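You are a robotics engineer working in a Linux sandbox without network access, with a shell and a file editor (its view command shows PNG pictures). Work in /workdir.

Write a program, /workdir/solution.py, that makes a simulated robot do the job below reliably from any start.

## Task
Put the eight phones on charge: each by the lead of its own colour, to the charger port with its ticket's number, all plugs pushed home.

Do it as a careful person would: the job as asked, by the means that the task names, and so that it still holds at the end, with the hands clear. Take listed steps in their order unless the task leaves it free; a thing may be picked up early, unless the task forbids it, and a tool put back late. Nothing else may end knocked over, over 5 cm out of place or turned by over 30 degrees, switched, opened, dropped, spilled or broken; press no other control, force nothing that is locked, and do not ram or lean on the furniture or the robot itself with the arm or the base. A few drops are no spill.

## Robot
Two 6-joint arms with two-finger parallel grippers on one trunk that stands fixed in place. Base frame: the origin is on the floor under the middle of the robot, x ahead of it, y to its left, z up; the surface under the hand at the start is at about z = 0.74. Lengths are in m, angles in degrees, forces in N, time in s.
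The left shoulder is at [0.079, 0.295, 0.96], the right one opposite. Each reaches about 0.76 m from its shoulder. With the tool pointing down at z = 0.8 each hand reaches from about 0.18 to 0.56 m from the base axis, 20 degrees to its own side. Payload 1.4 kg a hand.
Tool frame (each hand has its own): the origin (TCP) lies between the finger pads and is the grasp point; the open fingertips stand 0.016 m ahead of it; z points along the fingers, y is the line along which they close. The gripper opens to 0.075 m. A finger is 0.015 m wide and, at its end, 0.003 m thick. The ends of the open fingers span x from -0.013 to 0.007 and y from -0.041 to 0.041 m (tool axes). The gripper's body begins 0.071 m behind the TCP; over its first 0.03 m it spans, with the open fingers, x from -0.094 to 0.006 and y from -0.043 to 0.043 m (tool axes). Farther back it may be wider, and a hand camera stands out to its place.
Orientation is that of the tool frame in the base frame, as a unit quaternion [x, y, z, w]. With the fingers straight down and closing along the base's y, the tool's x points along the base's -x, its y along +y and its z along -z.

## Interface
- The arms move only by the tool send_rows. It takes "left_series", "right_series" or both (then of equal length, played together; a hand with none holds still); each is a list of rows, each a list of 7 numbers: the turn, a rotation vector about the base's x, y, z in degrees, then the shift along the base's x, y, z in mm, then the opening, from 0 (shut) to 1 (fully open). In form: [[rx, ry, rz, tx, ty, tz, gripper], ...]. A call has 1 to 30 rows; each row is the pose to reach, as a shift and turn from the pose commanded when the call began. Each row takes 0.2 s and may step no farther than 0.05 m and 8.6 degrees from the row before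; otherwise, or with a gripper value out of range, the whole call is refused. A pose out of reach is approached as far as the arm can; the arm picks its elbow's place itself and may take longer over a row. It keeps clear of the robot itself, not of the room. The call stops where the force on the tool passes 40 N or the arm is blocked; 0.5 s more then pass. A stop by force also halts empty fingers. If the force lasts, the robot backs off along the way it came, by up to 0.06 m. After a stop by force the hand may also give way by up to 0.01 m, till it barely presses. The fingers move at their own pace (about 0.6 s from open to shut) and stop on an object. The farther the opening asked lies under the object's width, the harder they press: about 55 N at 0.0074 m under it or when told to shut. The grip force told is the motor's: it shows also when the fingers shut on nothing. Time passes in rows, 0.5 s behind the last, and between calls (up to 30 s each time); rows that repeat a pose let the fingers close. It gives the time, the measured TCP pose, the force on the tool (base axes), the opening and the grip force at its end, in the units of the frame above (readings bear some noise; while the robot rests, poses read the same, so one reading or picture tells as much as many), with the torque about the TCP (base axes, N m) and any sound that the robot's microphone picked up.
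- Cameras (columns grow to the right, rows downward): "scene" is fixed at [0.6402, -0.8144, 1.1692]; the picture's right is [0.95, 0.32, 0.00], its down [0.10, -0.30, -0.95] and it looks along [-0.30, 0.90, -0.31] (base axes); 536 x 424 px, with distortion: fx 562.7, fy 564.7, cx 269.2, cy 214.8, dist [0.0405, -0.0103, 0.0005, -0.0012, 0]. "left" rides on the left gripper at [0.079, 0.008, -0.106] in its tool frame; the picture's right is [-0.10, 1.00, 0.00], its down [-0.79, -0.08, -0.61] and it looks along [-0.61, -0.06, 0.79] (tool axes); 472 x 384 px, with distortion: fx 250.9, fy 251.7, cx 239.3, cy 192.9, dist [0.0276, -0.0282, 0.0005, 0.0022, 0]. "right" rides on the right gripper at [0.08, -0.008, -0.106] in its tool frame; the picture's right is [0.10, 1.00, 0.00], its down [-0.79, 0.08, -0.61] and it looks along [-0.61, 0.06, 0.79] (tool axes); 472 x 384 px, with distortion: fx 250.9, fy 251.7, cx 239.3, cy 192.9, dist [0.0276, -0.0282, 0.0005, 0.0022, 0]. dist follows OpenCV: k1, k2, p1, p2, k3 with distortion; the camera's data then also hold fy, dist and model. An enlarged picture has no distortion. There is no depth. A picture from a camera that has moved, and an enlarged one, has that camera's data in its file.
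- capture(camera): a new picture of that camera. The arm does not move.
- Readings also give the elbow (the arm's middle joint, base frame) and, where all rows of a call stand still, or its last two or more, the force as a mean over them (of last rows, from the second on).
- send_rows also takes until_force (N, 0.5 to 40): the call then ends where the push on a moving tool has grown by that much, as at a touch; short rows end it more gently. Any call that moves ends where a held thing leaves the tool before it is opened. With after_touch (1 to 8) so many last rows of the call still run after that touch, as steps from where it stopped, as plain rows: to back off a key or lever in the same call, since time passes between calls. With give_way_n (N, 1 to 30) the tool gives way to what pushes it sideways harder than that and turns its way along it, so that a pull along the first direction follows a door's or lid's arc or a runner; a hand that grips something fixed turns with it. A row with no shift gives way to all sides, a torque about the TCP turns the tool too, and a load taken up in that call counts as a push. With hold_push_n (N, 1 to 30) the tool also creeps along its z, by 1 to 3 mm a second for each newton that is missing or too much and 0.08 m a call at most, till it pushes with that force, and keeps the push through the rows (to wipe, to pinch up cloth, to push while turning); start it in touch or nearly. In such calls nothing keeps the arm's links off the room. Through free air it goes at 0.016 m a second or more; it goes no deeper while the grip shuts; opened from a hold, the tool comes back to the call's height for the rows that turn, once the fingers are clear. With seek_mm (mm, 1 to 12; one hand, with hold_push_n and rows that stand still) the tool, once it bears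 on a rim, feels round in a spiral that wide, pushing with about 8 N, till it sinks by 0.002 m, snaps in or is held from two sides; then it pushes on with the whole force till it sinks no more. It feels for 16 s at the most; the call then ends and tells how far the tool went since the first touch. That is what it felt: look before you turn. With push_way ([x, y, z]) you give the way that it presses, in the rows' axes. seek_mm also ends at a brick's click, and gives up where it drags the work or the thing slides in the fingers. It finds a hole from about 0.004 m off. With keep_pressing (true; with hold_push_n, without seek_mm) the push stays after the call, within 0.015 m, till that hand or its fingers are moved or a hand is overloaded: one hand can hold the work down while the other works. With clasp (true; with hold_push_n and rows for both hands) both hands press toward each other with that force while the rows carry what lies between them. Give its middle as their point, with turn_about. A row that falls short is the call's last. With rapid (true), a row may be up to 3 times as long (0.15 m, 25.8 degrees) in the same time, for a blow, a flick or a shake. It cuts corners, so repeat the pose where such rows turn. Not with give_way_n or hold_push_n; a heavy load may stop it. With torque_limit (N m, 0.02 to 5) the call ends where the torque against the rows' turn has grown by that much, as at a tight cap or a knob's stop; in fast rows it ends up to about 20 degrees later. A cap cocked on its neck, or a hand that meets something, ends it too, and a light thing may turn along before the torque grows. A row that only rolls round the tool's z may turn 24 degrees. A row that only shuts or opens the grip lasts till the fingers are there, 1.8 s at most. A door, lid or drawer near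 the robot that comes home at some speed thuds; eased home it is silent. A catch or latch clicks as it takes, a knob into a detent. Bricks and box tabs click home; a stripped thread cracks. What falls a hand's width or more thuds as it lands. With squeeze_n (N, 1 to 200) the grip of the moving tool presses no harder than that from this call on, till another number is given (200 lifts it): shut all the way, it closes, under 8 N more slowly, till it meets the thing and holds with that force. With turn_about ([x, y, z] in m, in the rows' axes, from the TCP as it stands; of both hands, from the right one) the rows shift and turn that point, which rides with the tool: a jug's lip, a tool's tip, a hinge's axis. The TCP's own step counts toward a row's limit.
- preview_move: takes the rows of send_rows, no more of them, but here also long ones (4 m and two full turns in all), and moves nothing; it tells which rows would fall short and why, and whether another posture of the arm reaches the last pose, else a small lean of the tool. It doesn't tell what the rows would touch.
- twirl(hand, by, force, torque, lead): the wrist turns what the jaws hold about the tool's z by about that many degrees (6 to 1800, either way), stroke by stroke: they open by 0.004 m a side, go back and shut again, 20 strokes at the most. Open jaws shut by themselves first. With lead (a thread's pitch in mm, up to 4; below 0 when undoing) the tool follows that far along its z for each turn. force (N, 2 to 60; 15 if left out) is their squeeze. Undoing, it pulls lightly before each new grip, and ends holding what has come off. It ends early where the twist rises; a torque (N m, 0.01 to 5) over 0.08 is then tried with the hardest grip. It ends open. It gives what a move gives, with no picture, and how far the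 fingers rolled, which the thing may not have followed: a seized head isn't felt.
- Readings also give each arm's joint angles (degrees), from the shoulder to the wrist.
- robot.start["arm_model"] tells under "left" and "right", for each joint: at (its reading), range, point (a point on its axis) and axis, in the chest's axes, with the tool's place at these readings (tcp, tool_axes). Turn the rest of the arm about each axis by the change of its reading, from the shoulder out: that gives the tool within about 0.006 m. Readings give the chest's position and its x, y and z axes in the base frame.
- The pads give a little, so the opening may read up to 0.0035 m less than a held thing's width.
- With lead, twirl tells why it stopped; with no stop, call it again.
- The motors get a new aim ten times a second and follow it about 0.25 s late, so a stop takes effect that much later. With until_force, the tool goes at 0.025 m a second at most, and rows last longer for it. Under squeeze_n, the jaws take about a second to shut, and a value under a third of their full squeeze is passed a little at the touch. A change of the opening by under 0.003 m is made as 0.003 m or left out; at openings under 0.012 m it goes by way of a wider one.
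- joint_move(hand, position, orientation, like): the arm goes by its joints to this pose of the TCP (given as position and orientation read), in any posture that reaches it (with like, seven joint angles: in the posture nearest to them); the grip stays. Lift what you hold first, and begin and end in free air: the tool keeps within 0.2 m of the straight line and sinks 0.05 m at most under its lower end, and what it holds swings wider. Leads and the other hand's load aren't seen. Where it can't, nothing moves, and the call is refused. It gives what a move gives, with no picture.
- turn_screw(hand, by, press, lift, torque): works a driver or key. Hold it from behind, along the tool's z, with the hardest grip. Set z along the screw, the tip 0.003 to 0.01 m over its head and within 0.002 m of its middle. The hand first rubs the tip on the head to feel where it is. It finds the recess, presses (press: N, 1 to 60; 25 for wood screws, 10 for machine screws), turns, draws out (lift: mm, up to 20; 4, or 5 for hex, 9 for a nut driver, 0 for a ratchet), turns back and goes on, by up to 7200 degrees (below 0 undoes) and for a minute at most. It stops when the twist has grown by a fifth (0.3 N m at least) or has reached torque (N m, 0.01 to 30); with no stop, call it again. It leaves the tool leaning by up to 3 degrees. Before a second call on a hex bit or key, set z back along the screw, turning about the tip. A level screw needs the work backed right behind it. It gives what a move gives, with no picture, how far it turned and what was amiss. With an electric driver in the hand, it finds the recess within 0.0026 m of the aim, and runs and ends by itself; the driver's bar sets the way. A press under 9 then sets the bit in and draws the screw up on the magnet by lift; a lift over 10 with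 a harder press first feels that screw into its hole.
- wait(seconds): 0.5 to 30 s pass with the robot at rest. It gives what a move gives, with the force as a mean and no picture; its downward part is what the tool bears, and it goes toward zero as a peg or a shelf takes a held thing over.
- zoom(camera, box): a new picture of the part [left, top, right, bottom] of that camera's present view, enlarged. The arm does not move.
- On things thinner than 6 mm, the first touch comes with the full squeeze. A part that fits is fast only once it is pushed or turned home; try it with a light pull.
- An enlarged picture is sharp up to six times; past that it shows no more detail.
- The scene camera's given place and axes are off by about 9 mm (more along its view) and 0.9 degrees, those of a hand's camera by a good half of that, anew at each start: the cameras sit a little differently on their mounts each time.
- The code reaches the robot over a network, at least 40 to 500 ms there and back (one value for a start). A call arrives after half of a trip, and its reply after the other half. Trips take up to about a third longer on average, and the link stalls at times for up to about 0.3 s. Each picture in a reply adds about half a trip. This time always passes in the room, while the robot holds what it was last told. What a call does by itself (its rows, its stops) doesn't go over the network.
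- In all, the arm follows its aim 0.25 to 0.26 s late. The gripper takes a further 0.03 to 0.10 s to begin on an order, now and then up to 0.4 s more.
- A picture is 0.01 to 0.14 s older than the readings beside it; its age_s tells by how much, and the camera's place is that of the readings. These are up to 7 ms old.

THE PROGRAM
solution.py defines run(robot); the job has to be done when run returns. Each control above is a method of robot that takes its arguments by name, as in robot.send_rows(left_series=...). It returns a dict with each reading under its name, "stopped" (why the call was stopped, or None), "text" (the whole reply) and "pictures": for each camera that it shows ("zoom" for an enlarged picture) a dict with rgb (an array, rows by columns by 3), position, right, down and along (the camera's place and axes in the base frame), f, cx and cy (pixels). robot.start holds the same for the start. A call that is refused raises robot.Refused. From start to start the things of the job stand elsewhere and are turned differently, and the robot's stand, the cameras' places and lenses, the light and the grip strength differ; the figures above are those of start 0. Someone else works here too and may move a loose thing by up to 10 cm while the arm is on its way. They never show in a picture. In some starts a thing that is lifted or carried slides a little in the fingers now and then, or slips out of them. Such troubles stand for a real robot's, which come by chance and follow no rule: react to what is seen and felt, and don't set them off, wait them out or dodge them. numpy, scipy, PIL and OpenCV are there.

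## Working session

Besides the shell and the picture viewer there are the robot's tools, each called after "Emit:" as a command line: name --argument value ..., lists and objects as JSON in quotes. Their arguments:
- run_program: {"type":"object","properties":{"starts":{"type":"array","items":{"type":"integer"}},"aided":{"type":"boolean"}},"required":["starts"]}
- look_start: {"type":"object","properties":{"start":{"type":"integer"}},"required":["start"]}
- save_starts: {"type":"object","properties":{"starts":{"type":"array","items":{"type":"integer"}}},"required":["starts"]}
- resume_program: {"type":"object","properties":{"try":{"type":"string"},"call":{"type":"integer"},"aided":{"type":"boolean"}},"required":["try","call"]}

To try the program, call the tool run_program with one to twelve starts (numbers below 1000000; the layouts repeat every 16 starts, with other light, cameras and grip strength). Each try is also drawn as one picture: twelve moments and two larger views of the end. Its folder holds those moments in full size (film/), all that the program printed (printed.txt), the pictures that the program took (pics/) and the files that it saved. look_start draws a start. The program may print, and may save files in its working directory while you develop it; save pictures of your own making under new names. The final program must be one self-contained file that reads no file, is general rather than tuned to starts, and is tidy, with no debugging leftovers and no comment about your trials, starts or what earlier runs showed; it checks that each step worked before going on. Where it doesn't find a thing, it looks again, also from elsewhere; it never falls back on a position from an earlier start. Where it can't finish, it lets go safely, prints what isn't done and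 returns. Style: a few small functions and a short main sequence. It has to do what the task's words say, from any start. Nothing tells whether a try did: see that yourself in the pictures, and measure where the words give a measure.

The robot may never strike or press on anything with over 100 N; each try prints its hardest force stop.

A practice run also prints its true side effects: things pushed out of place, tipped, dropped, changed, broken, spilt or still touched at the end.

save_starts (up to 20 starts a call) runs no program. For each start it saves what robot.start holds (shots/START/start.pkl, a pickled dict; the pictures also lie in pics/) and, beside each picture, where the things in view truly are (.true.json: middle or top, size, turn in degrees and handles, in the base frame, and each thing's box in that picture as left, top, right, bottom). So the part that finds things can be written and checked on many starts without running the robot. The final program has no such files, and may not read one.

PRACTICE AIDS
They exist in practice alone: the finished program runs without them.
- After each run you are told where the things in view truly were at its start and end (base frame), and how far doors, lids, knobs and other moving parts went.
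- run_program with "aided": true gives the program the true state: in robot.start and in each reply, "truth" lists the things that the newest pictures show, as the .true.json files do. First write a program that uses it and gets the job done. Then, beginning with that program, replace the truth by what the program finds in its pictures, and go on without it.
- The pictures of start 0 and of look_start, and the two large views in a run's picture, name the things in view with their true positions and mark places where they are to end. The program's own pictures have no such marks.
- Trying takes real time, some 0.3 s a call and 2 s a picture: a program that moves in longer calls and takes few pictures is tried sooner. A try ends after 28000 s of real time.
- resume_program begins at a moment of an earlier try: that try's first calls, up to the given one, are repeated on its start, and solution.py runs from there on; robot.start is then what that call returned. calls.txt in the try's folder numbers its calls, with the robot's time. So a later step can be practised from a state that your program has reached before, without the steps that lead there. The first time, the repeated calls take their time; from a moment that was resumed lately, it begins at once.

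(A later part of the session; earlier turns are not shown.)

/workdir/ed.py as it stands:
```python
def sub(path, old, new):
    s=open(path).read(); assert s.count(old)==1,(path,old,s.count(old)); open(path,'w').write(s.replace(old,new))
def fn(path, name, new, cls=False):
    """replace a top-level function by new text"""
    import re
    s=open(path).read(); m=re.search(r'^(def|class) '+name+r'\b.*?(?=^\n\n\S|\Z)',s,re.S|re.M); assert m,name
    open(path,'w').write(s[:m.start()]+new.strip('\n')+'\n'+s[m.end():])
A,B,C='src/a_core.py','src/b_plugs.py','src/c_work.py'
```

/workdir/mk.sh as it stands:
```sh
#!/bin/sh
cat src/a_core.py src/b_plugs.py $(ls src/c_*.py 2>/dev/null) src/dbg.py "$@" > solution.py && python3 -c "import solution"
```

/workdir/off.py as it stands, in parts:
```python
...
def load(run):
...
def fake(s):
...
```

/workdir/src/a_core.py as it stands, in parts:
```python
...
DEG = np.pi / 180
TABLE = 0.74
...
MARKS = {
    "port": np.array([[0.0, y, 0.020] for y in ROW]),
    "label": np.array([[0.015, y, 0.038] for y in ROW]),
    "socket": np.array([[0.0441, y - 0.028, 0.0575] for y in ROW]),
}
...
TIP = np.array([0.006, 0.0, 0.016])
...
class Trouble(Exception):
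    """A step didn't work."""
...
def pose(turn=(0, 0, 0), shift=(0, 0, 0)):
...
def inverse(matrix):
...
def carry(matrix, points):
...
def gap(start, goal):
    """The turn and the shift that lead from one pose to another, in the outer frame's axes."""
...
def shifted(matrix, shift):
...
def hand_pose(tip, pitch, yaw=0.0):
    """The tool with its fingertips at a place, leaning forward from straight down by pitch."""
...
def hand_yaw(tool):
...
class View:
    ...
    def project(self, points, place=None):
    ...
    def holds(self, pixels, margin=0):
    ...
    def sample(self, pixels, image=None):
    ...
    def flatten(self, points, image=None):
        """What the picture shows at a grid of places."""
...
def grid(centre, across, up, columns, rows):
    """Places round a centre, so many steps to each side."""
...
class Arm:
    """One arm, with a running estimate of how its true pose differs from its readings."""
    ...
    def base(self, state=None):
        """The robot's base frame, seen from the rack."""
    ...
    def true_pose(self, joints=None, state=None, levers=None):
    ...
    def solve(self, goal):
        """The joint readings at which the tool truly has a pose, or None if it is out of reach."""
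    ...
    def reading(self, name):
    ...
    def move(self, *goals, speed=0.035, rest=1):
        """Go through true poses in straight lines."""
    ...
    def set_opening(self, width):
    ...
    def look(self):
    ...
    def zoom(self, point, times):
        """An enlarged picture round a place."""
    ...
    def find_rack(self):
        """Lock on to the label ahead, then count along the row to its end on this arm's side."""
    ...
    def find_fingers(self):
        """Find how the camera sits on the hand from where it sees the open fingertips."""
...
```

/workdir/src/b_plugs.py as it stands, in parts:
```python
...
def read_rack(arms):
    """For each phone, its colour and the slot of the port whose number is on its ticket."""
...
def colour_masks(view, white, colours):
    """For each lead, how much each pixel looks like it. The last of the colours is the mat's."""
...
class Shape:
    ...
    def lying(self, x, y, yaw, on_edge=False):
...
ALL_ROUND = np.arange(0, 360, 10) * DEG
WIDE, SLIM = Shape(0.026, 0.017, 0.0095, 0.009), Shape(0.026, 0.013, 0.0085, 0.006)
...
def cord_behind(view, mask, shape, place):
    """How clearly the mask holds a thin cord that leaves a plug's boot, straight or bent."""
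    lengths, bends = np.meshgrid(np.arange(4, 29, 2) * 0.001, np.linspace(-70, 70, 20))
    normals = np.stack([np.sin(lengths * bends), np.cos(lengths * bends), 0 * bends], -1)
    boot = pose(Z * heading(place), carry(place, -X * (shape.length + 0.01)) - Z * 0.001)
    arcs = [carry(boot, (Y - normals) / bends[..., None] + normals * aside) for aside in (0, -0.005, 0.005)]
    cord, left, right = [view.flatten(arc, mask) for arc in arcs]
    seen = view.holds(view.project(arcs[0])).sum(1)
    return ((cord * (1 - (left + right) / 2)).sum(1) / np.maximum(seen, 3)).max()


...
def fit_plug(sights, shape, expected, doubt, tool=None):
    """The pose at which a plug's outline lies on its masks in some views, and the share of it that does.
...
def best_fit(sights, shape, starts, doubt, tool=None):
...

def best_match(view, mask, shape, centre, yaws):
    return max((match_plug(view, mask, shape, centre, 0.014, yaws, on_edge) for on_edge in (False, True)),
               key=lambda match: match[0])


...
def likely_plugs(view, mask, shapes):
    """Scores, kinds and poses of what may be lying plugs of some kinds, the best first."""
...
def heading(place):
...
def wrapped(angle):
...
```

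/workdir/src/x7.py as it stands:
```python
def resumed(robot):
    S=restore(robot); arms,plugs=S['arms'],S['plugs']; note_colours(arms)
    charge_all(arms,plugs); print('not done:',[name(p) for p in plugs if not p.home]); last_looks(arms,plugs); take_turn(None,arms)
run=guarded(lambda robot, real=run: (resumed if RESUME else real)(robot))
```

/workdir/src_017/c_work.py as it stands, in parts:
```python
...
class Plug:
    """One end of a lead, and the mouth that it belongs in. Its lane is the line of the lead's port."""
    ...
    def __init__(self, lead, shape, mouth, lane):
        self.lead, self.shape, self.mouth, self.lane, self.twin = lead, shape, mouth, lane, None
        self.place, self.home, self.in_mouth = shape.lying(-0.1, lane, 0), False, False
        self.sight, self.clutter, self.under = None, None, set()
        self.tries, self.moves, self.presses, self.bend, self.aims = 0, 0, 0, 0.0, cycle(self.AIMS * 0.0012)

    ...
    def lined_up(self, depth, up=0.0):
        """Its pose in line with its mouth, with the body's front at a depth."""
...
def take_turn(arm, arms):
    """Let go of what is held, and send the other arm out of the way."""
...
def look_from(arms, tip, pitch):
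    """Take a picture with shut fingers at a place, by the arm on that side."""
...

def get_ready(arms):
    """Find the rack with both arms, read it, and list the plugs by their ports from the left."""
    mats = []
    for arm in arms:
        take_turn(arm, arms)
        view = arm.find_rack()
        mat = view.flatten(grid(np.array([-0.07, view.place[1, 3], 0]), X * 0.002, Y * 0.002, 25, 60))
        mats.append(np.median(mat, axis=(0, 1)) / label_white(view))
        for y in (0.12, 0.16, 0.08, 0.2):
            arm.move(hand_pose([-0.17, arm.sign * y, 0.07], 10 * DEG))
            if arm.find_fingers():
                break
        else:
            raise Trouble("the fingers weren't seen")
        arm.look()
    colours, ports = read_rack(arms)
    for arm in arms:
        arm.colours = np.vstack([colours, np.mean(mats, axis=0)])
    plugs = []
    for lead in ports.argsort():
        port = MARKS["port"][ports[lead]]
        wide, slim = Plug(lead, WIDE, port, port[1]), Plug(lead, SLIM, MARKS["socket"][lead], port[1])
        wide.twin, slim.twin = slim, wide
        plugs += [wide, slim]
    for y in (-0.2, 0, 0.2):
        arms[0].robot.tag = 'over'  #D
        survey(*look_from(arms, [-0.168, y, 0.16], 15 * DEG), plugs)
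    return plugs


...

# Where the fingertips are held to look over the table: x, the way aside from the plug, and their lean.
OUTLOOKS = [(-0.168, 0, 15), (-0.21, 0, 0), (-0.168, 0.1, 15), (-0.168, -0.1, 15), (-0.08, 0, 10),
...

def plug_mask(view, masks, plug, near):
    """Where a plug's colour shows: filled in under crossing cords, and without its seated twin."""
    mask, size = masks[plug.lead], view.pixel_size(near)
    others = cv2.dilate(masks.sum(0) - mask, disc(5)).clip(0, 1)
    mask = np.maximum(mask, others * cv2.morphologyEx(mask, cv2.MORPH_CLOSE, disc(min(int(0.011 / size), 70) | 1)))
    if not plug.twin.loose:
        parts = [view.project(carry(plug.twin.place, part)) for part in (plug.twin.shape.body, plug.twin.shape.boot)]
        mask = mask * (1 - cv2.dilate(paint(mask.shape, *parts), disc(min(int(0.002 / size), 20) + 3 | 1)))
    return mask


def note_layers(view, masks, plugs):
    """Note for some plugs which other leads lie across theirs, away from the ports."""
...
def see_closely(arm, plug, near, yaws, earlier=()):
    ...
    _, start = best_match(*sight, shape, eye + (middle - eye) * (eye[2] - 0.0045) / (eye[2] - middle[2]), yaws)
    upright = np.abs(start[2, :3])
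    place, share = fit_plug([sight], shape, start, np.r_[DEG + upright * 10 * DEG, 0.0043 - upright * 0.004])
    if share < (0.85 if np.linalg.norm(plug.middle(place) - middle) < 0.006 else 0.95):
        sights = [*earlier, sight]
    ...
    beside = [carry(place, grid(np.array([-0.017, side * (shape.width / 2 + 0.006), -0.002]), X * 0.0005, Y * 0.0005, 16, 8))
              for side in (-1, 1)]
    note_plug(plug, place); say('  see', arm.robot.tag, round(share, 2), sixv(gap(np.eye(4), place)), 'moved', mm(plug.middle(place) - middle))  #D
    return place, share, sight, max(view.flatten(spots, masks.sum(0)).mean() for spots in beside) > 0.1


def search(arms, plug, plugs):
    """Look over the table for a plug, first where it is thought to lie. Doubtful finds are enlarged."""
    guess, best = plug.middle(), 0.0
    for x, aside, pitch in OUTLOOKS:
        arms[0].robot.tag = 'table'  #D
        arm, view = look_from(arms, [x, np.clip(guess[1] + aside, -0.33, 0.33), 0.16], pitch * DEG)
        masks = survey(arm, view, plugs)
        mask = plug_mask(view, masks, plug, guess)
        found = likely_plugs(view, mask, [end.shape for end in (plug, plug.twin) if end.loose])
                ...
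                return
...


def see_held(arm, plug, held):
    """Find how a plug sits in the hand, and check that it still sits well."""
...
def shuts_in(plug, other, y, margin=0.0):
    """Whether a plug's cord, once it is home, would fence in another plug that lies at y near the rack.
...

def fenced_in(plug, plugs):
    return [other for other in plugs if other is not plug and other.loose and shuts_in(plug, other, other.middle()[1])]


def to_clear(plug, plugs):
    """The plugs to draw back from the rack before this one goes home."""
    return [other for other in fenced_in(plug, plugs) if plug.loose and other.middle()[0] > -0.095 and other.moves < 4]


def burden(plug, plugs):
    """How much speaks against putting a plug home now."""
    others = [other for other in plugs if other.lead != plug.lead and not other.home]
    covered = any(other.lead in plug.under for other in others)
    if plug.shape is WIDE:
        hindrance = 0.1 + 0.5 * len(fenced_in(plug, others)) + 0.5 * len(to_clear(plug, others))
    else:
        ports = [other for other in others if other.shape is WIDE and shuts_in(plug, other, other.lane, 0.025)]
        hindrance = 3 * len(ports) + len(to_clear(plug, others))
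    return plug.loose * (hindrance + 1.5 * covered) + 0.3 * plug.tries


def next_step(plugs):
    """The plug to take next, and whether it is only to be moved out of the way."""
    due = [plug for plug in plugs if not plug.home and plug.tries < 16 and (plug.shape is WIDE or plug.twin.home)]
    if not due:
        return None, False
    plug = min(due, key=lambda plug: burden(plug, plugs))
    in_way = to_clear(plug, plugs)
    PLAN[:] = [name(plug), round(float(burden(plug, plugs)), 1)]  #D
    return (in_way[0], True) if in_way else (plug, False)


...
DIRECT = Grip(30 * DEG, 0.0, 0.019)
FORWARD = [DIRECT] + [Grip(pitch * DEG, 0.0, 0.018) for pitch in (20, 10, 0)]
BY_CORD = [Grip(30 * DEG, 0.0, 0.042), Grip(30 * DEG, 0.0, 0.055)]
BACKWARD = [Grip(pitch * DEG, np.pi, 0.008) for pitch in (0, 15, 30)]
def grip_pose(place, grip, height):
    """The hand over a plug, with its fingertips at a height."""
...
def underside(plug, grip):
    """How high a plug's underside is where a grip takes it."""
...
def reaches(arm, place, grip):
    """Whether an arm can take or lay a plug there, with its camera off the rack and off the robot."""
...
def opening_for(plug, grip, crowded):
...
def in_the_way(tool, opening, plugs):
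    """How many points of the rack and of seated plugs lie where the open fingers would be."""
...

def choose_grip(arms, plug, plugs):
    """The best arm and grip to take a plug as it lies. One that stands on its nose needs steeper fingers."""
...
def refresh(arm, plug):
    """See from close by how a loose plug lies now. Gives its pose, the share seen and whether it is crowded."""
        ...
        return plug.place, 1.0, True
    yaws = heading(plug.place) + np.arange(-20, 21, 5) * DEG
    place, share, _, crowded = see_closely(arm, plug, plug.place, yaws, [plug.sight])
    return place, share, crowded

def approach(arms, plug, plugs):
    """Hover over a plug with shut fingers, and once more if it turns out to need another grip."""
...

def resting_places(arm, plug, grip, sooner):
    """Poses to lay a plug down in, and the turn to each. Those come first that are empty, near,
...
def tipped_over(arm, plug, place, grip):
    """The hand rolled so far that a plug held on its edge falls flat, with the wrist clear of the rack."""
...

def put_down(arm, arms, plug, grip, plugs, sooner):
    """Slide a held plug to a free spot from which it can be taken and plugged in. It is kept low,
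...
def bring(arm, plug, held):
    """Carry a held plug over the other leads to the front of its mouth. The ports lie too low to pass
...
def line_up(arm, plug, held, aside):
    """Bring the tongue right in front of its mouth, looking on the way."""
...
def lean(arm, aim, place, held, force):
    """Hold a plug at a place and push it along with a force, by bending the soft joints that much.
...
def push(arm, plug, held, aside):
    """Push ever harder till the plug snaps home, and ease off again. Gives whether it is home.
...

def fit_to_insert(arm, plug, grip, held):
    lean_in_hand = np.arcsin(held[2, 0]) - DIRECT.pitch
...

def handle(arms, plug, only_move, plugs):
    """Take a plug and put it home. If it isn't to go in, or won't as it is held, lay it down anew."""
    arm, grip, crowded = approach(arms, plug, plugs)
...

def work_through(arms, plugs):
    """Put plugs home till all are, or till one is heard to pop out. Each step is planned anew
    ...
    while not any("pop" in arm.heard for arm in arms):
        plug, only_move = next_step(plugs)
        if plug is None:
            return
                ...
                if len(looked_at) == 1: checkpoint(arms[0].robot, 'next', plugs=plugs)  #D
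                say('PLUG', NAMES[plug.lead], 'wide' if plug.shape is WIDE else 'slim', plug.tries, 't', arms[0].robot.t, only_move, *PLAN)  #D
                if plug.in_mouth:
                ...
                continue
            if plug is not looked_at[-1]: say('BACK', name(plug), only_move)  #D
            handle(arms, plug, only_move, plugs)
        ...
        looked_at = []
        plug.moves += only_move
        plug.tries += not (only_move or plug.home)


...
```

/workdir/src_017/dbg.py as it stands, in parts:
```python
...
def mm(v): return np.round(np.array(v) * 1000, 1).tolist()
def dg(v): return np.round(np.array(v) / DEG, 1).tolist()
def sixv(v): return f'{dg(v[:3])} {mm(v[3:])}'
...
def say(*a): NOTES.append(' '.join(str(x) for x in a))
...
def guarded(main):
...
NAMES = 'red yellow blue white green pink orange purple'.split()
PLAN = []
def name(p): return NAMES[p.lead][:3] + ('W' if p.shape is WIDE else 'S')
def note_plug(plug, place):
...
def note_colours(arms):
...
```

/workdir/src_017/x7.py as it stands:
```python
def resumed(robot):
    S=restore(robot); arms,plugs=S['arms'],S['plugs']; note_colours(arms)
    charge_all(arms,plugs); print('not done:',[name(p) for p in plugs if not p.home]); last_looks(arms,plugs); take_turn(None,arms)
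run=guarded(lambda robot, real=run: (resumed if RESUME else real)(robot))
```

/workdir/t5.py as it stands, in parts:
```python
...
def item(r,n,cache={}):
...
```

View /workdir/v/a.png

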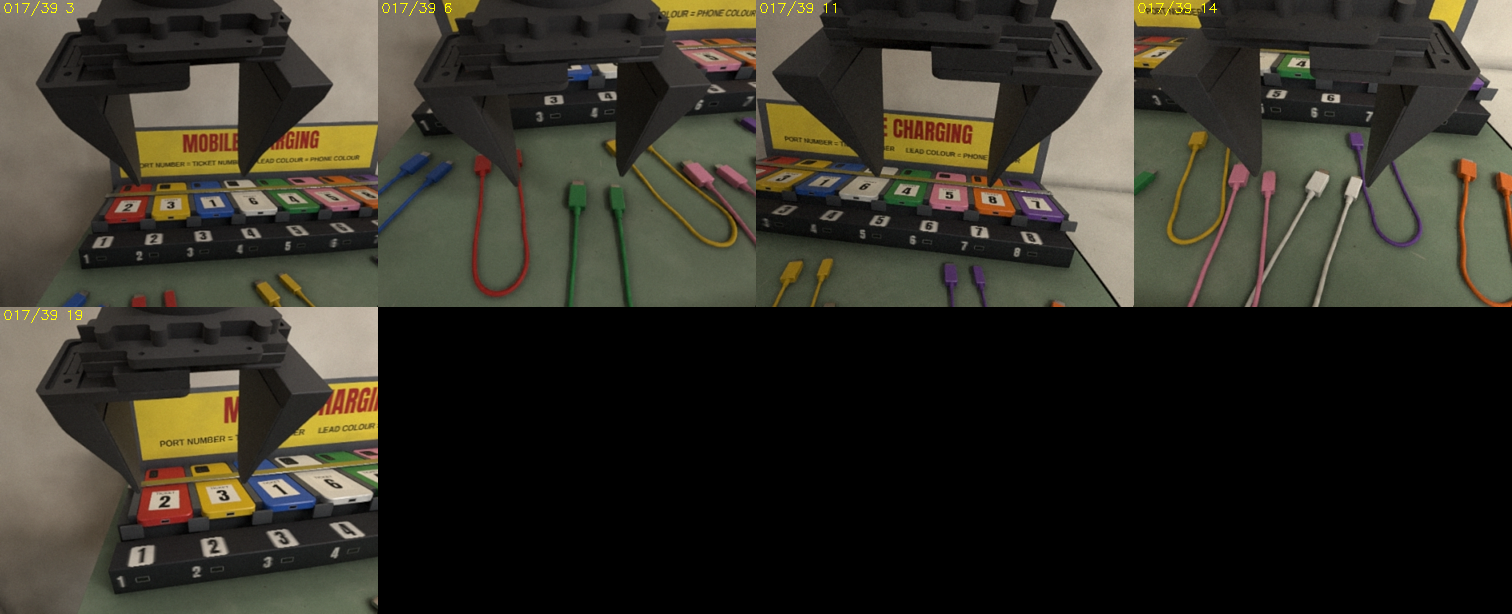

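```bash
cd /workdir && python3 - <<'EOF'
from ed import *
sub(B,"    return ((cord * (1 - (left + right) / 2)).sum(1) / np.maximum(seen, 3)).max()","    return min(((cord * (1 - (left + right) / 2)).sum(1) / np.maximum(seen, 3)).max() / 0.75, 1)")
sub(C,"        self.sight, self.clutter, self.under = None, None, set()\n","        self.sight, self.clutter, self.under, self.crossings = None, None, set(), np.zeros((8, 0))\n")
fn(C,'get_ready','''
def get_ready(arms):
    """Find the rack with both arms, read it, and list the plugs by their ports from the left."""
    for arm in arms:
        take_turn(arm, arms)
        arm.find_rack()
        for y in (0.12, 0.16, 0.08, 0.2):
            arm.move(hand_pose([-0.17, arm.sign * y, 0.07], 10 * DEG))
            if arm.find_fingers():
                break
        else:
            raise Trouble("the fingers weren't seen")
        arm.look()
    colours, ports = read_rack(arms)
    arms[0].colours = arms[1].colours = np.vstack([colours, np.ones(3)])
    plugs = []
    for lead in ports.argsort():
        port = MARKS["port"][ports[lead]]
        wide, slim = Plug(lead, WIDE, port, port[1]), Plug(lead, SLIM, MARKS["socket"][lead], port[1])
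        wide.twin, slim.twin = slim, wide
        plugs += [wide, slim]
    for y in (-0.21, 0, 0.21):
        arms[0].robot.tag = 'over'  #D
        survey(arms, plugs, OUTLOOKS[0], y)
    return plugs
''')
s=open(C).read(); a=s.index('# Where the fingertips are held'); b=s.index('def plug_mask')
open(C,'w').write(s[:a]+'''# Where the fingertips are held to look over the table: x, the way aside from the plug, z, and their lean.
OUTLOOKS = [(-0.168, 0, 0.26, 0), (-0.168, 0.05, 0.16, 15), (-0.2, -0.12, 0.26, 0), (-0.2, 0.12, 0.26, 0),
            (-0.08, -0.03, 0.16, 10), (-0.168, 0.3, 0.26, 0), (-0.168, -0.3, 0.26, 0)]
CORD = 0.27
TABLE_SPOTS = grid(np.array([-0.14, 0, 0.002]), X * 0.001, Y * 0.001, 130, 400)
REST_SPOTS = TABLE_SPOTS[70:731:10, 100:211:10].reshape(-1, 3)


'''+s[b:])
fn(C,'survey','''
def survey(arms, plugs, outlook, y):
    """Look over the table, and note where the loose plugs lie. Gives the arm, its picture and the masks."""
    x, aside, height, pitch = outlook
    y = np.clip(y + aside, -0.33, 0.33)
    arm, _ = look_from(arms, [x, y, height], pitch * DEG)
    view = arm.zoom([x + 0.045, y, 0], height / 0.145)
    mat = view.project(REST_SPOTS[None])
    arm.colours[-1] = np.median(view.sample(mat)[view.holds(mat, 1)], axis=0) / arm.white
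    masks = colour_masks(view, arm.white, arm.colours)
    near = [plug for plug in plugs if plug.loose and abs(plug.middle()[1] - y) < 0.18]
    for plug in {plug.lead: plug for plug in near}.values():
        ends = {end.shape: end for end in (plug, plug.twin) if end.loose}
        for score, shape, place in likely_plugs(view, plug_mask(view, masks, plug, plug.middle()), list(ends))[::-1]:
            if score > 0.62:
                ends[shape].place = place
    note_layers(view, masks, near)
    return arm, view, masks
''')
sub(C,'''    upright = np.abs(start[2, :3])
    place, share = fit_plug([sight], shape, start, np.r_[DEG + upright * 10 * DEG, 0.0043 - upright * 0.004])
''','''    place, share = fit_lying(sight, shape, start)
''')
sub(C,'''              for side in (-1, 1)]
''','''              for side in (-1, 1)]
    spine = carry(place, np.outer(np.arange(60) * 0.001, -X))[None] + Z * 0.005
    plug.crossings = np.array([view.flatten(spine, mask)[0] for mask in masks])
''')
sub(B,'''def best_match(''','''def fit_lying(sight, shape, start):
    """Fit a plug that lies flat. Where its twin touches it, the start may be a plug's width off."""
    upright, across = np.abs(start[2, :3]), np.cross(Z, start[:3, 0])
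    doubt = np.r_[DEG + upright * 10 * DEG, 0.0043 - upright * 0.004]
    fit = fit_plug([sight], shape, start, doubt)
    if fit[1] > 0.8:
        return fit
    other = best_fit([sight], shape, [shifted(start, across * aside) for aside in (-0.014, -0.007, 0.007, 0.014)], doubt)
    return other if other[1] > fit[1] + 0.1 else fit


def best_match(''')
sub(C,'''    guess, best = plug.middle(), 0.0
    for x, aside, pitch in OUTLOOKS:
        arms[0].robot.tag = 'table'  #D
        arm, view = look_from(arms, [x, np.clip(guess[1] + aside, -0.33, 0.33), 0.16], pitch * DEG)
        masks = survey(arm, view, plugs)
''','''    guess, best, plug.crossings = plug.middle(), 0.0, np.zeros((8, 0))
    for outlook in OUTLOOKS:
        arms[0].robot.tag = 'table'  #D
        arm, view, masks = survey(arms, plugs, outlook, guess[1])
''')
fn(C,'see_held','''
def leans_well(held, slack):
    """Whether the fingers lean against a plug about as in the direct grip."""
    return abs(np.arcsin(held[2, 0]) - 33.5 * DEG) < slack


def see_held(arm, plug, grasped):
    """Find how a plug sits in the hand, and check that it still sits well."""
    tool = arm.true_pose()
    view = arm.zoom(carry(tool @ grasped, -X * 0.008), 5)
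    sights = [(view, plug_mask(view, colour_masks(view, arm.white, arm.colours), plug, tool[:3, 3]))]
    doubt = np.r_[DEG, 5 * DEG, 0.7 * DEG, 0.003, 0.0005, 0.0015]
    place, share = fit_plug(sights, plug.shape, tool @ grasped, doubt, tool)
    if share < 0.7:
        slips = [pose(shift=X * slide) for slide in (-0.006, 0.006)] + [pose(Y * tilt, -Z * tilt * 0.015) for tilt in (-0.25, 0.25)]
        place, share = best_fit(sights, plug.shape, [tool @ grasped @ slip for slip in slips] + [place], doubt, tool)
    note_plug(plug, place); say('  held', round(share, 2), sixv(gap(tool @ grasped, place)), 'tip', mm(carry(inverse(place) @ tool, TIP)))  #D
    held = inverse(tool) @ place
    if share < 0.45 or arm.reading("width") < 0.008 or not leans_well(held, 14 * DEG) or not -0.028 < carry(inverse(held), TIP)[0] < -0.0125:
        raise Trouble("it sits badly in the fingers")
    return held
''')
fn(C,'fenced_in','''
def fenced_in(plug, plugs):
    """The plugs that this one would fence in, of leads that are still loose at both ends."""
    return [other for other in plugs if other is not plug and other.loose and other.twin.loose
            and shuts_in(plug, other, other.middle()[1])]
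''')
sub(C,"other.moves < 4]","other.moves < 2]")
fn(C,'burden','''
def burden(plug, plugs):
    """How much speaks against putting a plug home now."""
    others = [other for other in plugs if other.lead != plug.lead and not other.home]
    covered, in_way = any(other.lead in plug.under for other in others), len(to_clear(plug, others))
    if plug.shape is WIDE:
        crosses = any(other.twin.home and (other.lane - plug.lane) * (other.lane - plug.middle()[1]) < 0 for other in others)
        hindrance = 0.1 + 0.5 * (len(fenced_in(plug, others)) + in_way) + 1.5 * (covered + crosses)
    else:
        ports = sum(other.shape is WIDE and shuts_in(plug, other, other.lane, 0.025) for other in others)
        beneath = sum(other.twin.home and shuts_in(plug, other, other.middle()[1]) for other in others)
        hindrance = 0.8 + 5 * ports + 4 * covered + in_way + 0.15 * beneath + 0.01 * plug.lane
    return plug.loose * hindrance + 0.3 * plug.tries
''')
fn(C,'next_step','''
def next_step(plugs):
    """The plug to take next, and the one to put home: the same, unless the first is in its way."""
    due = [plug for plug in plugs if not plug.home and plug.tries < 16 and (plug.shape is WIDE or plug.twin.home)]
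    if not due:
        return None, None
    goal = min(due, key=lambda plug: burden(plug, plugs))
    PLAN[:] = [name(goal), round(float(burden(goal, plugs)), 1)]  #D
    return (to_clear(goal, plugs) + [goal])[0], goal
''')
fn(C,'choose_grip','''
def pinches(plug, grip, plugs):
    """Whether another loose lead lies across a plug where a grip would take it."""
    middle = round(grip.behind * 1000 - 4 * np.cos(grip.turn))
    return any(plug.crossings[other.lead, middle - 9:middle + 9].sum() > 2 for other in plugs if other.loose and other.lead != plug.lead)


def choose_grip(arms, plug, goal, plugs):
    """The best arm and grip to take a plug as it lies. Steeper fingers suit one that stands on its nose,
    and reach farther back with one that is to be drawn away."""
    side = carry(inverse(arms[0].base()), (plug.place[:3, 3] + plug.mouth) / 2)[1]
    arms = sorted(arms, key=lambda arm: (not reaches(arm, plug.lined_up(0.005), DIRECT), -arm.sign * side))
    wanted = 33 * DEG + np.arcsin(plug.place[2, 0]) if plug is goal else 11 * DEG
    forward = sorted(FORWARD, key=lambda grip: abs(grip.pitch - wanted))
    grips = [DIRECT] if plug.in_mouth else forward[:1] + BY_CORD * (plug.tries % 4 < 3) + forward[1:] + BACKWARD
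    options = []
    for grip, arm in product(grips, arms):
        if reaches(arm, plug.place, grip):
            count = in_the_way(grip_pose(plug.place, grip, underside(plug, grip)), opening_for(plug, grip, True), plugs)
            count += 0.5 * (plug.tries % 3 < 2 and pinches(plug, grip, plugs))
            if not count:
                return arm, grip
            options.append((count, arm, grip))
    if not options:
        raise Trouble("it lies out of reach")
    return min(options, key=lambda option: option[0])[1:]
''')
sub(C,"    yaws = heading(plug.place) + np.arange(-20, 21, 5) * DEG\n","    yaws = heading(plug.place) + np.r_[-20:21:5, 170:191:10] * DEG\n")
fn(C,'approach','''
def approach(arms, plug, goal, plugs):
    """Hover over a plug with shut fingers, and once more if it turns out to need another grip."""
    arm, grip = choose_grip(arms, plug, goal, plugs)
    for again in (True, False):
        say(' grip', arm.side, round(grip.pitch / DEG), round(grip.turn / DEG), grip.behind)  #D
        if plug is not goal and resting_place(arm, arms, plug, grip, goal, plugs) is None:
            plug.moves += 1
            raise Trouble("there is no room for it")
        take_turn(arm, arms)
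        arm.opening = 0
        hover = plug.middle()[2] + 0.016 + max(grip.behind, DIRECT.behind) / 2
        arm.move(grip_pose(plug.place, grip, 0.1), grip_pose(plug.place, grip, hover))
        arm.robot.tag = 'hover'  #D
        place, share, crowded = refresh(arm, plug)
        if share < 0.38:
            raise Trouble("it has moved")
        plug.place = place
        if not again or (arm, grip) == choose_grip(arms, plug, goal, plugs):
            return arm, grip, crowded
        arm, grip = choose_grip(arms, plug, goal, plugs)
''')
fn(C,'grasp','''
def shut_on(arm, plug, grip, height):
    """Shut the fingers round a plug at a height, and give its pose in the hand."""
    arm.move(grip_pose(plug.place, grip, height), speed=0.008, rest=2)
    say('  down', sixv(gap(grip_pose(plug.place, grip, height), arm.true_pose())), mm(height))  #D
    arm.set_opening(0)
    say('  width', arm.reading("width"), arm.reading("grip_force"))  #D
    held = inverse(arm.true_pose()) @ plug.place
    return pose(Y * np.arctan2(-held[2, 0], held[0, 0]), held[:3, 3] * [1, 0, 1])


def grasp(arm, plug, grip, crowded, plugs):
    """Take a plug, and give its pose in the hand.

    The fingers come down shut and open just over it, so that cords in the air are kept out from between them."""
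    def over():
        return grip_pose(plug.place, grip, carry(plug.place, plug.shape.body)[:, 2].max() + 0.004)
    tight = in_the_way(grip_pose(plug.place, grip, underside(plug, grip)), opening_for(plug, grip, False), plugs) > 0
    crowded = tight or crowded != (plug.tries % 3 == 2)
    arm.move(over(), speed=0.012)
    arm.set_opening(opening_for(plug, grip, crowded))
    arm.robot.tag = 'low'  #D
    place, share, _ = refresh(arm, plug)
    if share > 0.6 and place[:3, 0] @ plug.place[:3, 0] > 0 and np.linalg.norm(gap(plug.place, place)[3:]) > 0.002:
        plug.place = place
        arm.move(over(), speed=0.008)
    height = underside(plug, grip) + (0.0035 if crowded and grip not in BY_CORD and plug.loose else 0.0008)
    held = shut_on(arm, plug, grip, height)
    if arm.reading("width") < 0.0004 and plug.loose and height > 0.002:
        arm.set_opening(opening_for(plug, grip, False))
        held = shut_on(arm, plug, grip, 0.0008)
    return held
''')
fn(C,'resting_places','''
def unfit_spots(plug, goal, plugs):
    """How much speaks against each spot: too far for a plug or its cord, across a seated lead, or in the goal's way."""
    start, (x, y, _) = plug.middle(), REST_SPOTS.T
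    unfit = 10 * np.maximum(np.linalg.norm(REST_SPOTS - start, axis=1) - 0.1, 0)
    unfit += plug.twin.home * (np.linalg.norm(REST_SPOTS - plug.twin.mouth, axis=1) > 0.23)
    for other in plugs:
        if other.lead != plug.lead and other.shape is WIDE and other.home and other.twin.loose:
            unfit += 0.5 * ((y - other.lane) * np.sign(start[1] - other.lane) < 0.015)
        if plug is not goal and other is not plug and other.lead == goal.lead and other.loose:
            unfit += shuts_in(other, plug, y, 0.012) & (x > -0.105)
    return unfit


def resting_costs(arm, plug, yaw, bend, pitch):
    """What it takes to lay a plug at each spot, turned to a yaw by a bend. Cheap spots are empty,
    near, easy on its cord, and far enough ahead for fingers with a lean."""
    start = plug.middle()
    paths = start[:2] + (REST_SPOTS[:, None, :2] - start[:2]) * np.array([[0.35], [0.7], [1], [1]]) - TABLE_SPOTS[0, 0, :2]
    clutter = cv2.remap(plug.clutter, np.float32(paths * 1000), None, cv2.INTER_LINEAR).mean(1)
    arc = 0.1 * np.array([np.sinc(bend / np.pi) - 1, np.sin(bend / 2) * np.sinc(bend / np.pi / 2), 0])
    easy = carry(pose(Z * heading(plug.place), plug.place[:3, 3]), arc - X * 0.038) + carry(pose(Z * yaw), X * 0.025)
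    cramped = carry(inverse(arm.base()), REST_SPOTS)[:, 0] - (0.078 + 0.1 * pitch) * np.cos(yaw) < 0.212
    opened = 20 * DEG * np.sign(start[1] - plug.twin.middle()[1])
    return (clutter + np.linalg.norm((REST_SPOTS - easy)[:, :2], axis=1) + cramped
            + 0.03 * abs(yaw - opened) + 0.02 * abs(bend) + 0.1 * (bend * plug.bend > 1))


def resting_place(arm, arms, plug, grip, goal, plugs):
    """The best pose to lay a plug down in, and the turn to it. The goal must be easy to take from there;
    any other plug is turned only a little, and has None unless it can be got out of the goal's way."""
    unfit, options = unfit_spots(plug, goal, plugs), []
    for yaw in [wrapped(heading(plug.place))] + list(np.arange(-90, 91, 15) * DEG) * (grip not in BY_CORD):
        bend = wrapped(yaw + grip.turn) - wrapped(heading(plug.place) + grip.turn)
        costs = unfit + resting_costs(arm, plug, yaw, bend, (DIRECT if plug is goal else grip).pitch)
        options += [(costs[n], plug.shape.lying(*REST_SPOTS[n, :2], yaw) @ pose(shift=X * plug.shape.length / 2), bend)
                    for n in costs.argsort()[:8] if plug is goal or (unfit[n] < 0.2 and abs(bend) < 30 * DEG)]
    fit = [other for other in arms if reaches(other, plug.lined_up(0.005), DIRECT)]
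    for _, place, bend in sorted(options, key=lambda option: option[0]):
        if (not in_the_way(grip_pose(place, grip, 0), 0.03, plugs) and reaches(arm, place, grip)
                and (plug is not goal or any(reaches(other, place, DIRECT) for other in fit))):
            return place, bend
    return None
''')
fn(C,'put_down','''
def put_down(arm, arms, plug, grip, goal, plugs):
    """Move a held plug to a free spot. It is kept low, so that its cord can't wind round another."""
    place, bend = resting_place(arm, arms, plug, grip, goal, plugs) or (plug.place, 0.0)
    tool = arm.true_pose()
    tip = carry(tool, TIP)
    height = max(tip[2] + 0.002, 0.011 * (grip not in BY_CORD))
    over = grip_pose(place, grip, height)
    way = [hand_pose(np.r_[tip[:2] + (carry(over, TIP) - tip)[:2] * part, height], grip.pitch,
                     hand_yaw(tool) + (hand_yaw(over) - hand_yaw(tool)) * part) for part in (0.15, 0.5, 1)]
    last = tipped_over(arm, plug, place, grip) if grip not in BY_CORD and holds(arm, plug.shape.height) else []
    say(' putdown', sixv(gap(np.eye(4), place)), len(last))  #D
    arm.move(*way, *(last or [grip_pose(place, grip, 0.002)]), speed=0.012, rest=2)
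    plug.place, plug.bend = place, bend
''')
fn(C,'insert','''
def insert(arm, plug, grasped):
    """Put a held plug home. If it misses, draw back and try again, with the aim varied a little."""
    held = grasped
    if plug.loose:
        arm.robot.tag = 'shut'  #D
        bring(arm, plug, see_held(arm, plug, grasped))
    for _ in range(3):
        aside = next(plug.aims) * plug.loose
        if plug.loose:
            arm.robot.tag = 'far'  #D
            arm.look()
            held = see_held(arm, plug, grasped)
            line_up(arm, plug, held, aside)
        if push(arm, plug, held, aside):
            return
        arm.move(plug.lined_up(-plug.shape.tongue - 0.03) @ inverse(held), speed=0.008, rest=3)
        say('  pulled', mm((arm.true_pose() @ held)[:3, 3] - plug.mouth), arm.reading('force'))  #D
        plug.in_mouth = False
''')
s=open(C).read(); a=s.index('def fit_to_insert'); b=s.index('def work_through')
open(C,'w').write(s[:a]+'''def handle(arms, plug, goal, plugs):
    """Take a plug and put it home. If it isn't to go in, or won't as it is held, lay it down anew."""
    arm, grip, crowded = approach(arms, plug, goal, plugs)
    held = grasp(arm, plug, grip, crowded, plugs)
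    try:
        if plug is goal and grip in FORWARD and holds(arm, plug.shape.width) and reaches(arm, plug.lined_up(0.005), DIRECT):
            if plug.loose and not leans_well(held, 9.5 * DEG):
                # The fingers take their lean round the resting plug, so that its cord can't draw it away.
                put_down(arm, arms, plug, grip, goal, plugs)
                arm.set_opening(plug.shape.width + 0.003)
                held, grip = shut_on(arm, plug, DIRECT, 0.0008), DIRECT
            insert(arm, plug, held)
    finally:
        if plug.loose and not arm.opening and (grip in BY_CORD or arm.reading("width") > 0.005):
            put_down(arm, arms, plug, grip, goal, plugs)


'''+s[b:])
sub(C,"        plug, only_move = next_step(plugs)\n","        plug, goal = next_step(plugs)\n")
sub(C,"arms[0].robot.t, only_move, *PLAN)","arms[0].robot.t, plug is not goal, *PLAN)")
sub(C,"say('BACK', name(plug), only_move)","say('BACK', name(plug), plug is not goal)")
sub(C,"handle(arms, plug, only_move, plugs)\n        except","handle(arms, plug, goal, plugs)\n        except")
sub(C,'''        plug.moves += only_move
        plug.tries += not (only_move or plug.home)
''','''        plug.moves += plug is not goal
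        plug.tries += plug is goal and not plug.home
        for other in plugs:
            other.moves *= not plug.home
''')
EOF
./mk.sh src/x7.py && cat > t7.py <<'EOF'
from t5 import *
for r,n in [('017_start33',530),('017_start33',600),('017_start33',815)]:
    p,v,masks,q,m=item(r,n); sc,pl=best_match(v,m,q.shape,q.middle(),ALL_ROUND); pl2,sh=fit_lying((v,m),q.shape,pl); print(n,round(sc,2),round(sh,2),mm(pl[:3,3]),mm(pl2[:3,3]))
r=fake(7)
for side in ('left','right'):
    a=Arm(r,side); 
    for rx in (0.468,0.518):
        a.state[a.RACK]=[0,rx,0.0,TABLE]
        print(side,rx,[(y,[p for p in range(0,45,5) if a.solve(hand_pose([x,a.sign*y,0.26],p*DEG)) is not None][:1]) for x in (-0.168,-0.2) for y in (0,0.1,0.2,0.3,0.45)])
EOF
python3 t7.py
```

```text
530 0.74 0.63 [-104.5, 94.2, 4.8] [-90.7, 95.3, 4.8]
600 0.75 0.63 [-104.7, 95.2, 4.8] [-90.8, 95.4, 4.7]
815 0.74 0.55 [-104.8, 95.3, 4.8] [-105.6, 94.5, 4.5]
left 0.468 [(0, [15]), (0.1, [5]), (0.2, [0]), (0.3, [0]), (0.45, [5]), (0, [10]), (0.1, [5]), (0.2, [0]), (0.3, [0]), (0.45, [0])]
left 0.518 [(0, [15]), (0.1, [10]), (0.2, [5]), (0.3, [5]), (0.45, [5]), (0, [15]), (0.1, [5]), (0.2, [0]), (0.3, [0]), (0.45, [5])]
right 0.468 [(0, [15]), (0.1, [5]), (0.2, [0]), (0.3, [0]), (0.45, [5]), (0, [10]), (0.1, [5]), (0.2, [0]), (0.3, [0]), (0.45, [0])]
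right 0.518 [(0, [15]), (0.1, [10]), (0.2, [5]), (0.3, [5]), (0.45, [5]), (0, [15]), (0.1, [5]), (0.2, [0]), (0.3, [0]), (0.45, [5])]
```

```bash
cd /workdir && cat > t7.py <<'EOF'
from off import *
r=fake(7); a=Arm(r,'left'); print(dg(a.limits))
for rx in (0.468,0.518):
    a.state[a.RACK]=[0,rx,0.0,TABLE]
    for x in (-0.13,-0.168,-0.2):
        print(rx,x,[(y,max([z for z in range(10,34) if a.solve(hand_pose([x,y,z/100],0)) is not None]+[0])) for y in (0,0.05,0.1,0.2,0.3,0.45)])
EOF
python3 t7.py; python3 - <<'EOF'
import json,glob
import numpy as np
for s in range(16):
    T={}
    for c in ('scene','left','right'):
        for t in json.load(open(f'/workdir/shots/{s}/pics/000_{c}.true.json'))['things']: T[t['name']]=t
    ch=[t for n,t in T.items() if 'charger' in n or 'hub' in n]
    print(s,[np.round(t.get('centre',t.get('top')),3).tolist() for t in ch][:1],end='; ')
EOF
```

```text
[[-148.0, 173.0], [-88.0, 118.0], [2.0, 175.0], [-88.0, 88.0], [2.0, 178.0], [-118.0, 118.0]]
0.468 -0.13 [(0, 19), (0.05, 22), (0.1, 23), (0.2, 25), (0.3, 25), (0.45, 24)]
0.468 -0.168 [(0, 22), (0.05, 24), (0.1, 25), (0.2, 26), (0.3, 26), (0.45, 25)]
0.468 -0.2 [(0, 23), (0.05, 25), (0.1, 25), (0.2, 26), (0.3, 26), (0.45, 26)]
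0.518 -0.13 [(0, 15), (0.05, 19), (0.1, 21), (0.2, 23), (0.3, 24), (0.45, 22)]
0.518 -0.168 [(0, 19), (0.05, 21), (0.1, 23), (0.2, 25), (0.3, 25), (0.45, 24)]
0.518 -0.2 [(0, 21), (0.05, 23), (0.1, 24), (0.2, 26), (0.3, 26), (0.45, 25)]
0 []; 1 []; 2 []; 3 []; 4 []; 5 []; 6 []; 7 []; 8 []; 9 []; 10 []; 11 []; 12 []; 13 []; 14 []; 15 []; 
```

```bash
cd /workdir && python3 - <<'EOF'
from ed import *
s=open(C).read(); a=s.index('# Where the fingertips are held'); b=s.index('CORD = 0.27')
open(C,'w').write(s[:a]+'''# Where the fingertips are held to look over the table: ahead of the robot, aside from the plug, their height and lean.
OUTLOOKS = [(0.295, 0.03, 0.25, 7), (0.32, -0.04, 0.16, 15), (0.295, -0.13, 0.25, 7), (0.29, 0.13, 0.19, 0),
            (0.41, 0.03, 0.16, 10), (0.295, 0.3, 0.25, 7), (0.295, -0.3, 0.25, 7)]
'''+s[b:])
sub(C,'''    x, aside, height, pitch = outlook
    y = np.clip(y + aside, -0.33, 0.33)
''','''    ahead, aside, height, pitch = outlook
    x, y = ahead + arms[0].base()[0, 3], np.clip(y + aside, -0.33, 0.33)
''')
sub(C,"arm.zoom([x + 0.045, y, 0], height / 0.145)","arm.zoom([x + 0.04, y, 0], height / 0.145)")
sub(C,"for y in (-0.21, 0, 0.21):","for y in (-0.25, -0.03, 0.19):")
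EOF
cat > src/x8.py <<'EOF'
def main(robot):
    arms = [Arm(robot, side) for side in ("left", "right")]; robot.arms = arms
    plugs = get_ready(arms); note_colours(arms)
    say([(name(p), mm(p.middle()[:2]), [NAMES[l][:3] for l in p.under]) for p in plugs])
    say([(name(p), round(float(burden(p, plugs)), 1)) for p in plugs if p.shape is WIDE])
    robot.tag='table'
    for o in OUTLOOKS[1:5]: survey(arms, plugs, o, -0.1)
    take_turn(None, arms)
run=guarded(main)
EOF
./mk.sh src/x8.py
```

```text
(no output)
```

Emit:
run_program --starts '[38,39,33,41]'

```text
start 38: the program ran to its end; ended at 96 s after 59 calls; force stops 0; side effects: none; picture: runs/018_start38/film.png
truly, at the start (base frame, m): red charging lead middle [0.34, 0.235, 0.742]; red wide plug middle [0.398, 0.3, 0.745], turned -54.0 degrees; red slim plug middle [0.42, 0.265, 0.744], turned -56.0 degrees; yellow charging lead middle [0.366, 0.126, 0.742]; yellow wide plug middle [0.452, 0.138, 0.745], turned -95.0 degrees; yellow slim plug middle [0.447, 0.098, 0.744], turned -95.0 degrees; blue charging lead middle [0.382, 0.391, 0.742]; blue wide plug middle [0.468, 0.397, 0.745], turned -99.0 degrees; blue slim plug middle [0.461, 0.357, 0.744], turned -99.0 degrees; white charging lead middle [0.287, -0.047, 0.742]; white wide plug middle [0.372, -0.026, 0.745], turned -89.0 degrees; white slim plug middle [0.371, -0.066, 0.744], turned -89.0 degrees; green charging lead middle [0.331, 0.203, 0.744]; green wide plug middle [0.421, 0.212, 0.745], turned -93.0 degrees; green slim plug middle [0.409, 0.173, 0.744], turned -94.0 degrees; pink charging lead middle [0.336, 0.018, 0.742]
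truly, at the end (base frame, m): red charging lead middle [0.34, 0.235, 0.742]; red wide plug middle [0.398, 0.3, 0.745], turned -54.0 degrees; red slim plug middle [0.42, 0.265, 0.744], turned -56.0 degrees; yellow charging lead middle [0.366, 0.126, 0.742]; yellow wide plug middle [0.452, 0.138, 0.745], turned -95.0 degrees; yellow slim plug middle [0.447, 0.098, 0.744], turned -95.0 degrees; blue charging lead middle [0.382, 0.391, 0.742]; blue wide plug middle [0.468, 0.397, 0.745], turned -99.0 degrees; blue slim plug middle [0.461, 0.357, 0.744], turned -99.0 degrees; white charging lead middle [0.287, -0.047, 0.742]; white wide plug middle [0.372, -0.026, 0.745], turned -89.0 degrees; white slim plug middle [0.371, -0.066, 0.744], turned -89.0 degrees; green charging lead middle [0.331, 0.203, 0.744]; green wide plug middle [0.421, 0.212, 0.745], turned -93.0 degrees; green slim plug middle [0.409, 0.173, 0.744], turned -94.0 degrees; pink charging lead middle [0.336, 0.018, 0.742]

start 39: the program ran to its end; ended at 165 s after 95 calls; force stops 0; side effects: none; picture: runs/018_start39/film.png
truly, at the start (base frame, m): red charging lead middle [0.311, 0.274, 0.742]; red wide plug middle [0.392, 0.307, 0.745], turned -81.0 degrees; red slim plug middle [0.397, 0.267, 0.744], turned -81.0 degrees; yellow charging lead middle [0.324, 0.091, 0.742]; yellow wide plug middle [0.399, 0.136, 0.745], turned -72.0 degrees; yellow slim plug middle [0.41, 0.098, 0.744], turned -72.0 degrees; blue charging lead middle [0.319, 0.412, 0.742]; blue wide plug middle [0.403, 0.392, 0.745], turned -117.0 degrees; blue slim plug middle [0.384, 0.357, 0.744], turned -117.0 degrees; white charging lead middle [0.262, -0.024, 0.744]; white wide plug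 middle [0.344, -0.029, 0.745], turned -109.0 degrees; white slim plug middle [0.341, -0.067, 0.744], turned -107.0 degrees; green charging lead middle [0.243, 0.194, 0.742]; green wide plug middle [0.33, 0.198, 0.745], turned -100.0 degrees; green slim plug middle [0.322, 0.159, 0.744], turned -100.0 degrees; pink charging lead middle [0.259, 0.03, 0.744]
truly, at the end (base frame, m): red charging lead middle [0.311, 0.274, 0.742]; red wide plug middle [0.392, 0.307, 0.745], turned -81.0 degrees; red slim plug middle [0.397, 0.267, 0.744], turned -81.0 degrees; yellow charging lead middle [0.324, 0.091, 0.742]; yellow wide plug middle [0.399, 0.136, 0.745], turned -72.0 degrees; yellow slim plug middle [0.41, 0.098, 0.744], turned -72.0 degrees; blue charging lead middle [0.319, 0.412, 0.742]; blue wide plug middle [0.403, 0.392, 0.745], turned -117.0 degrees; blue slim plug middle [0.384, 0.357, 0.744], turned -117.0 degrees; white charging lead middle [0.262, -0.024, 0.744]; white wide plug middle [0.344, -0.029, 0.745], turned -109.0 degrees; white slim plug middle [0.341, -0.067, 0.744], turned -107.0 degrees; green charging lead middle [0.243, 0.194, 0.742]; green wide plug middle [0.33, 0.198, 0.745], turned -100.0 degrees; green slim plug middle [0.322, 0.159, 0.744], turned -100.0 degrees; pink charging lead middle [0.259, 0.03, 0.744]

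start 33: the program ran to its end; ended at 94 s after 59 calls; force stops 0; side effects: none; picture: runs/018_start33/film.png
truly, at the start (base frame, m): red charging lead middle [0.339, 0.297, 0.742]; red wide plug middle [0.426, 0.306, 0.745], turned -97.0 degrees; red slim plug middle [0.42, 0.266, 0.744], turned -97.0 degrees; yellow charging lead middle [0.378, 0.129, 0.742]; yellow wide plug middle [0.466, 0.129, 0.745], turned -103.0 degrees; yellow slim plug middle [0.455, 0.09, 0.744], turned -103.0 degrees; blue charging lead middle [0.298, 0.31, 0.744]; blue wide plug middle [0.353, 0.372, 0.745], turned -60.0 degrees; blue slim plug middle [0.38, 0.343, 0.745], turned -56.0 degrees; white charging lead middle [0.324, -0.046, 0.742]; white wide plug middle [0.409, -0.026, 0.745], turned -90.0 degrees; white slim plug middle [0.408, -0.066, 0.744], turned -90.0 degrees; green charging lead middle [0.295, 0.15, 0.743]; green wide plug middle [0.382, 0.161, 0.745], turned -96.0 degrees; green slim plug middle [0.376, 0.121, 0.745], turned -95.0 degrees; pink charging lead middle [0.376, 0.01, 0.742]
truly, at the end (base frame, m): red charging lead middle [0.339, 0.297, 0.742]; red wide plug middle [0.426, 0.306, 0.745], turned -97.0 degrees; red slim plug middle [0.42, 0.266, 0.744], turned -97.0 degrees; yellow charging lead middle [0.378, 0.129, 0.742]; yellow wide plug middle [0.466, 0.129, 0.745], turned -103.0 degrees; yellow slim plug middle [0.455, 0.09, 0.744], turned -103.0 degrees; blue charging lead middle [0.298, 0.31, 0.744]; blue wide plug middle [0.353, 0.372, 0.745], turned -60.0 degrees; blue slim plug middle [0.38, 0.343, 0.745], turned -56.0 degrees; white charging lead middle [0.324, -0.046, 0.742]; white wide plug middle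 [0.409, -0.026, 0.745], turned -90.0 degrees; white slim plug middle [0.408, -0.066, 0.744], turned -90.0 degrees; green charging lead middle [0.295, 0.15, 0.743]; green wide plug middle [0.382, 0.161, 0.745], turned -96.0 degrees; green slim plug middle [0.376, 0.121, 0.745], turned -95.0 degrees; pink charging lead middle [0.376, 0.01, 0.742]

start 41: the program ran to its end; ended at 104 s after 61 calls; force stops 0; side effects: none; picture: runs/018_start41/film.png
truly, at the start (base frame, m): red charging lead middle [0.238, 0.357, 0.742]; red wide plug middle [0.323, 0.377, 0.745], turned -90.0 degrees; red slim plug middle [0.321, 0.337, 0.744], turned -90.0 degrees; yellow charging lead middle [0.325, 0.249, 0.742]; yellow wide plug middle [0.41, 0.231, 0.745], turned -115.0 degrees; yellow slim plug middle [0.392, 0.195, 0.744], turned -115.0 degrees; blue charging lead middle [0.3, 0.506, 0.742]; blue wide plug middle [0.384, 0.485, 0.745], turned -117.0 degrees; blue slim plug middle [0.365, 0.45, 0.744], turned -117.0 degrees; white charging lead middle [0.34, 0.055, 0.742]; white wide plug middle [0.426, 0.07, 0.745], turned -93.0 degrees; white slim plug middle [0.423, 0.03, 0.744], turned -93.0 degrees; green charging lead middle [0.355, 0.337, 0.742]; green wide plug middle [0.423, 0.385, 0.745], turned -107.0 degrees; green slim plug middle [0.41, 0.347, 0.744], turned -107.0 degrees; pink charging lead middle [0.265, 0.117, 0.742]
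truly, at the end (base frame, m): red charging lead middle [0.238, 0.357, 0.742]; red wide plug middle [0.323, 0.377, 0.745], turned -90.0 degrees; red slim plug middle [0.321, 0.337, 0.744], turned -90.0 degrees; yellow charging lead middle [0.325, 0.249, 0.742]; yellow wide plug middle [0.41, 0.231, 0.745], turned -115.0 degrees; yellow slim plug middle [0.392, 0.195, 0.744], turned -115.0 degrees; blue charging lead middle [0.3, 0.506, 0.742]; blue wide plug middle [0.384, 0.485, 0.745], turned -117.0 degrees; blue slim plug middle [0.365, 0.45, 0.744], turned -117.0 degrees; white charging lead middle [0.34, 0.055, 0.742]; white wide plug middle [0.426, 0.07, 0.745], turned -93.0 degrees; white slim plug middle [0.423, 0.03, 0.744], turned -93.0 degrees; green charging lead middle [0.355, 0.337, 0.742]; green wide plug middle [0.423, 0.385, 0.745], turned -107.0 degrees; green slim plug middle [0.41, 0.347, 0.744], turned -107.0 degrees; pink charging lead middle [0.265, 0.117, 0.742]
```

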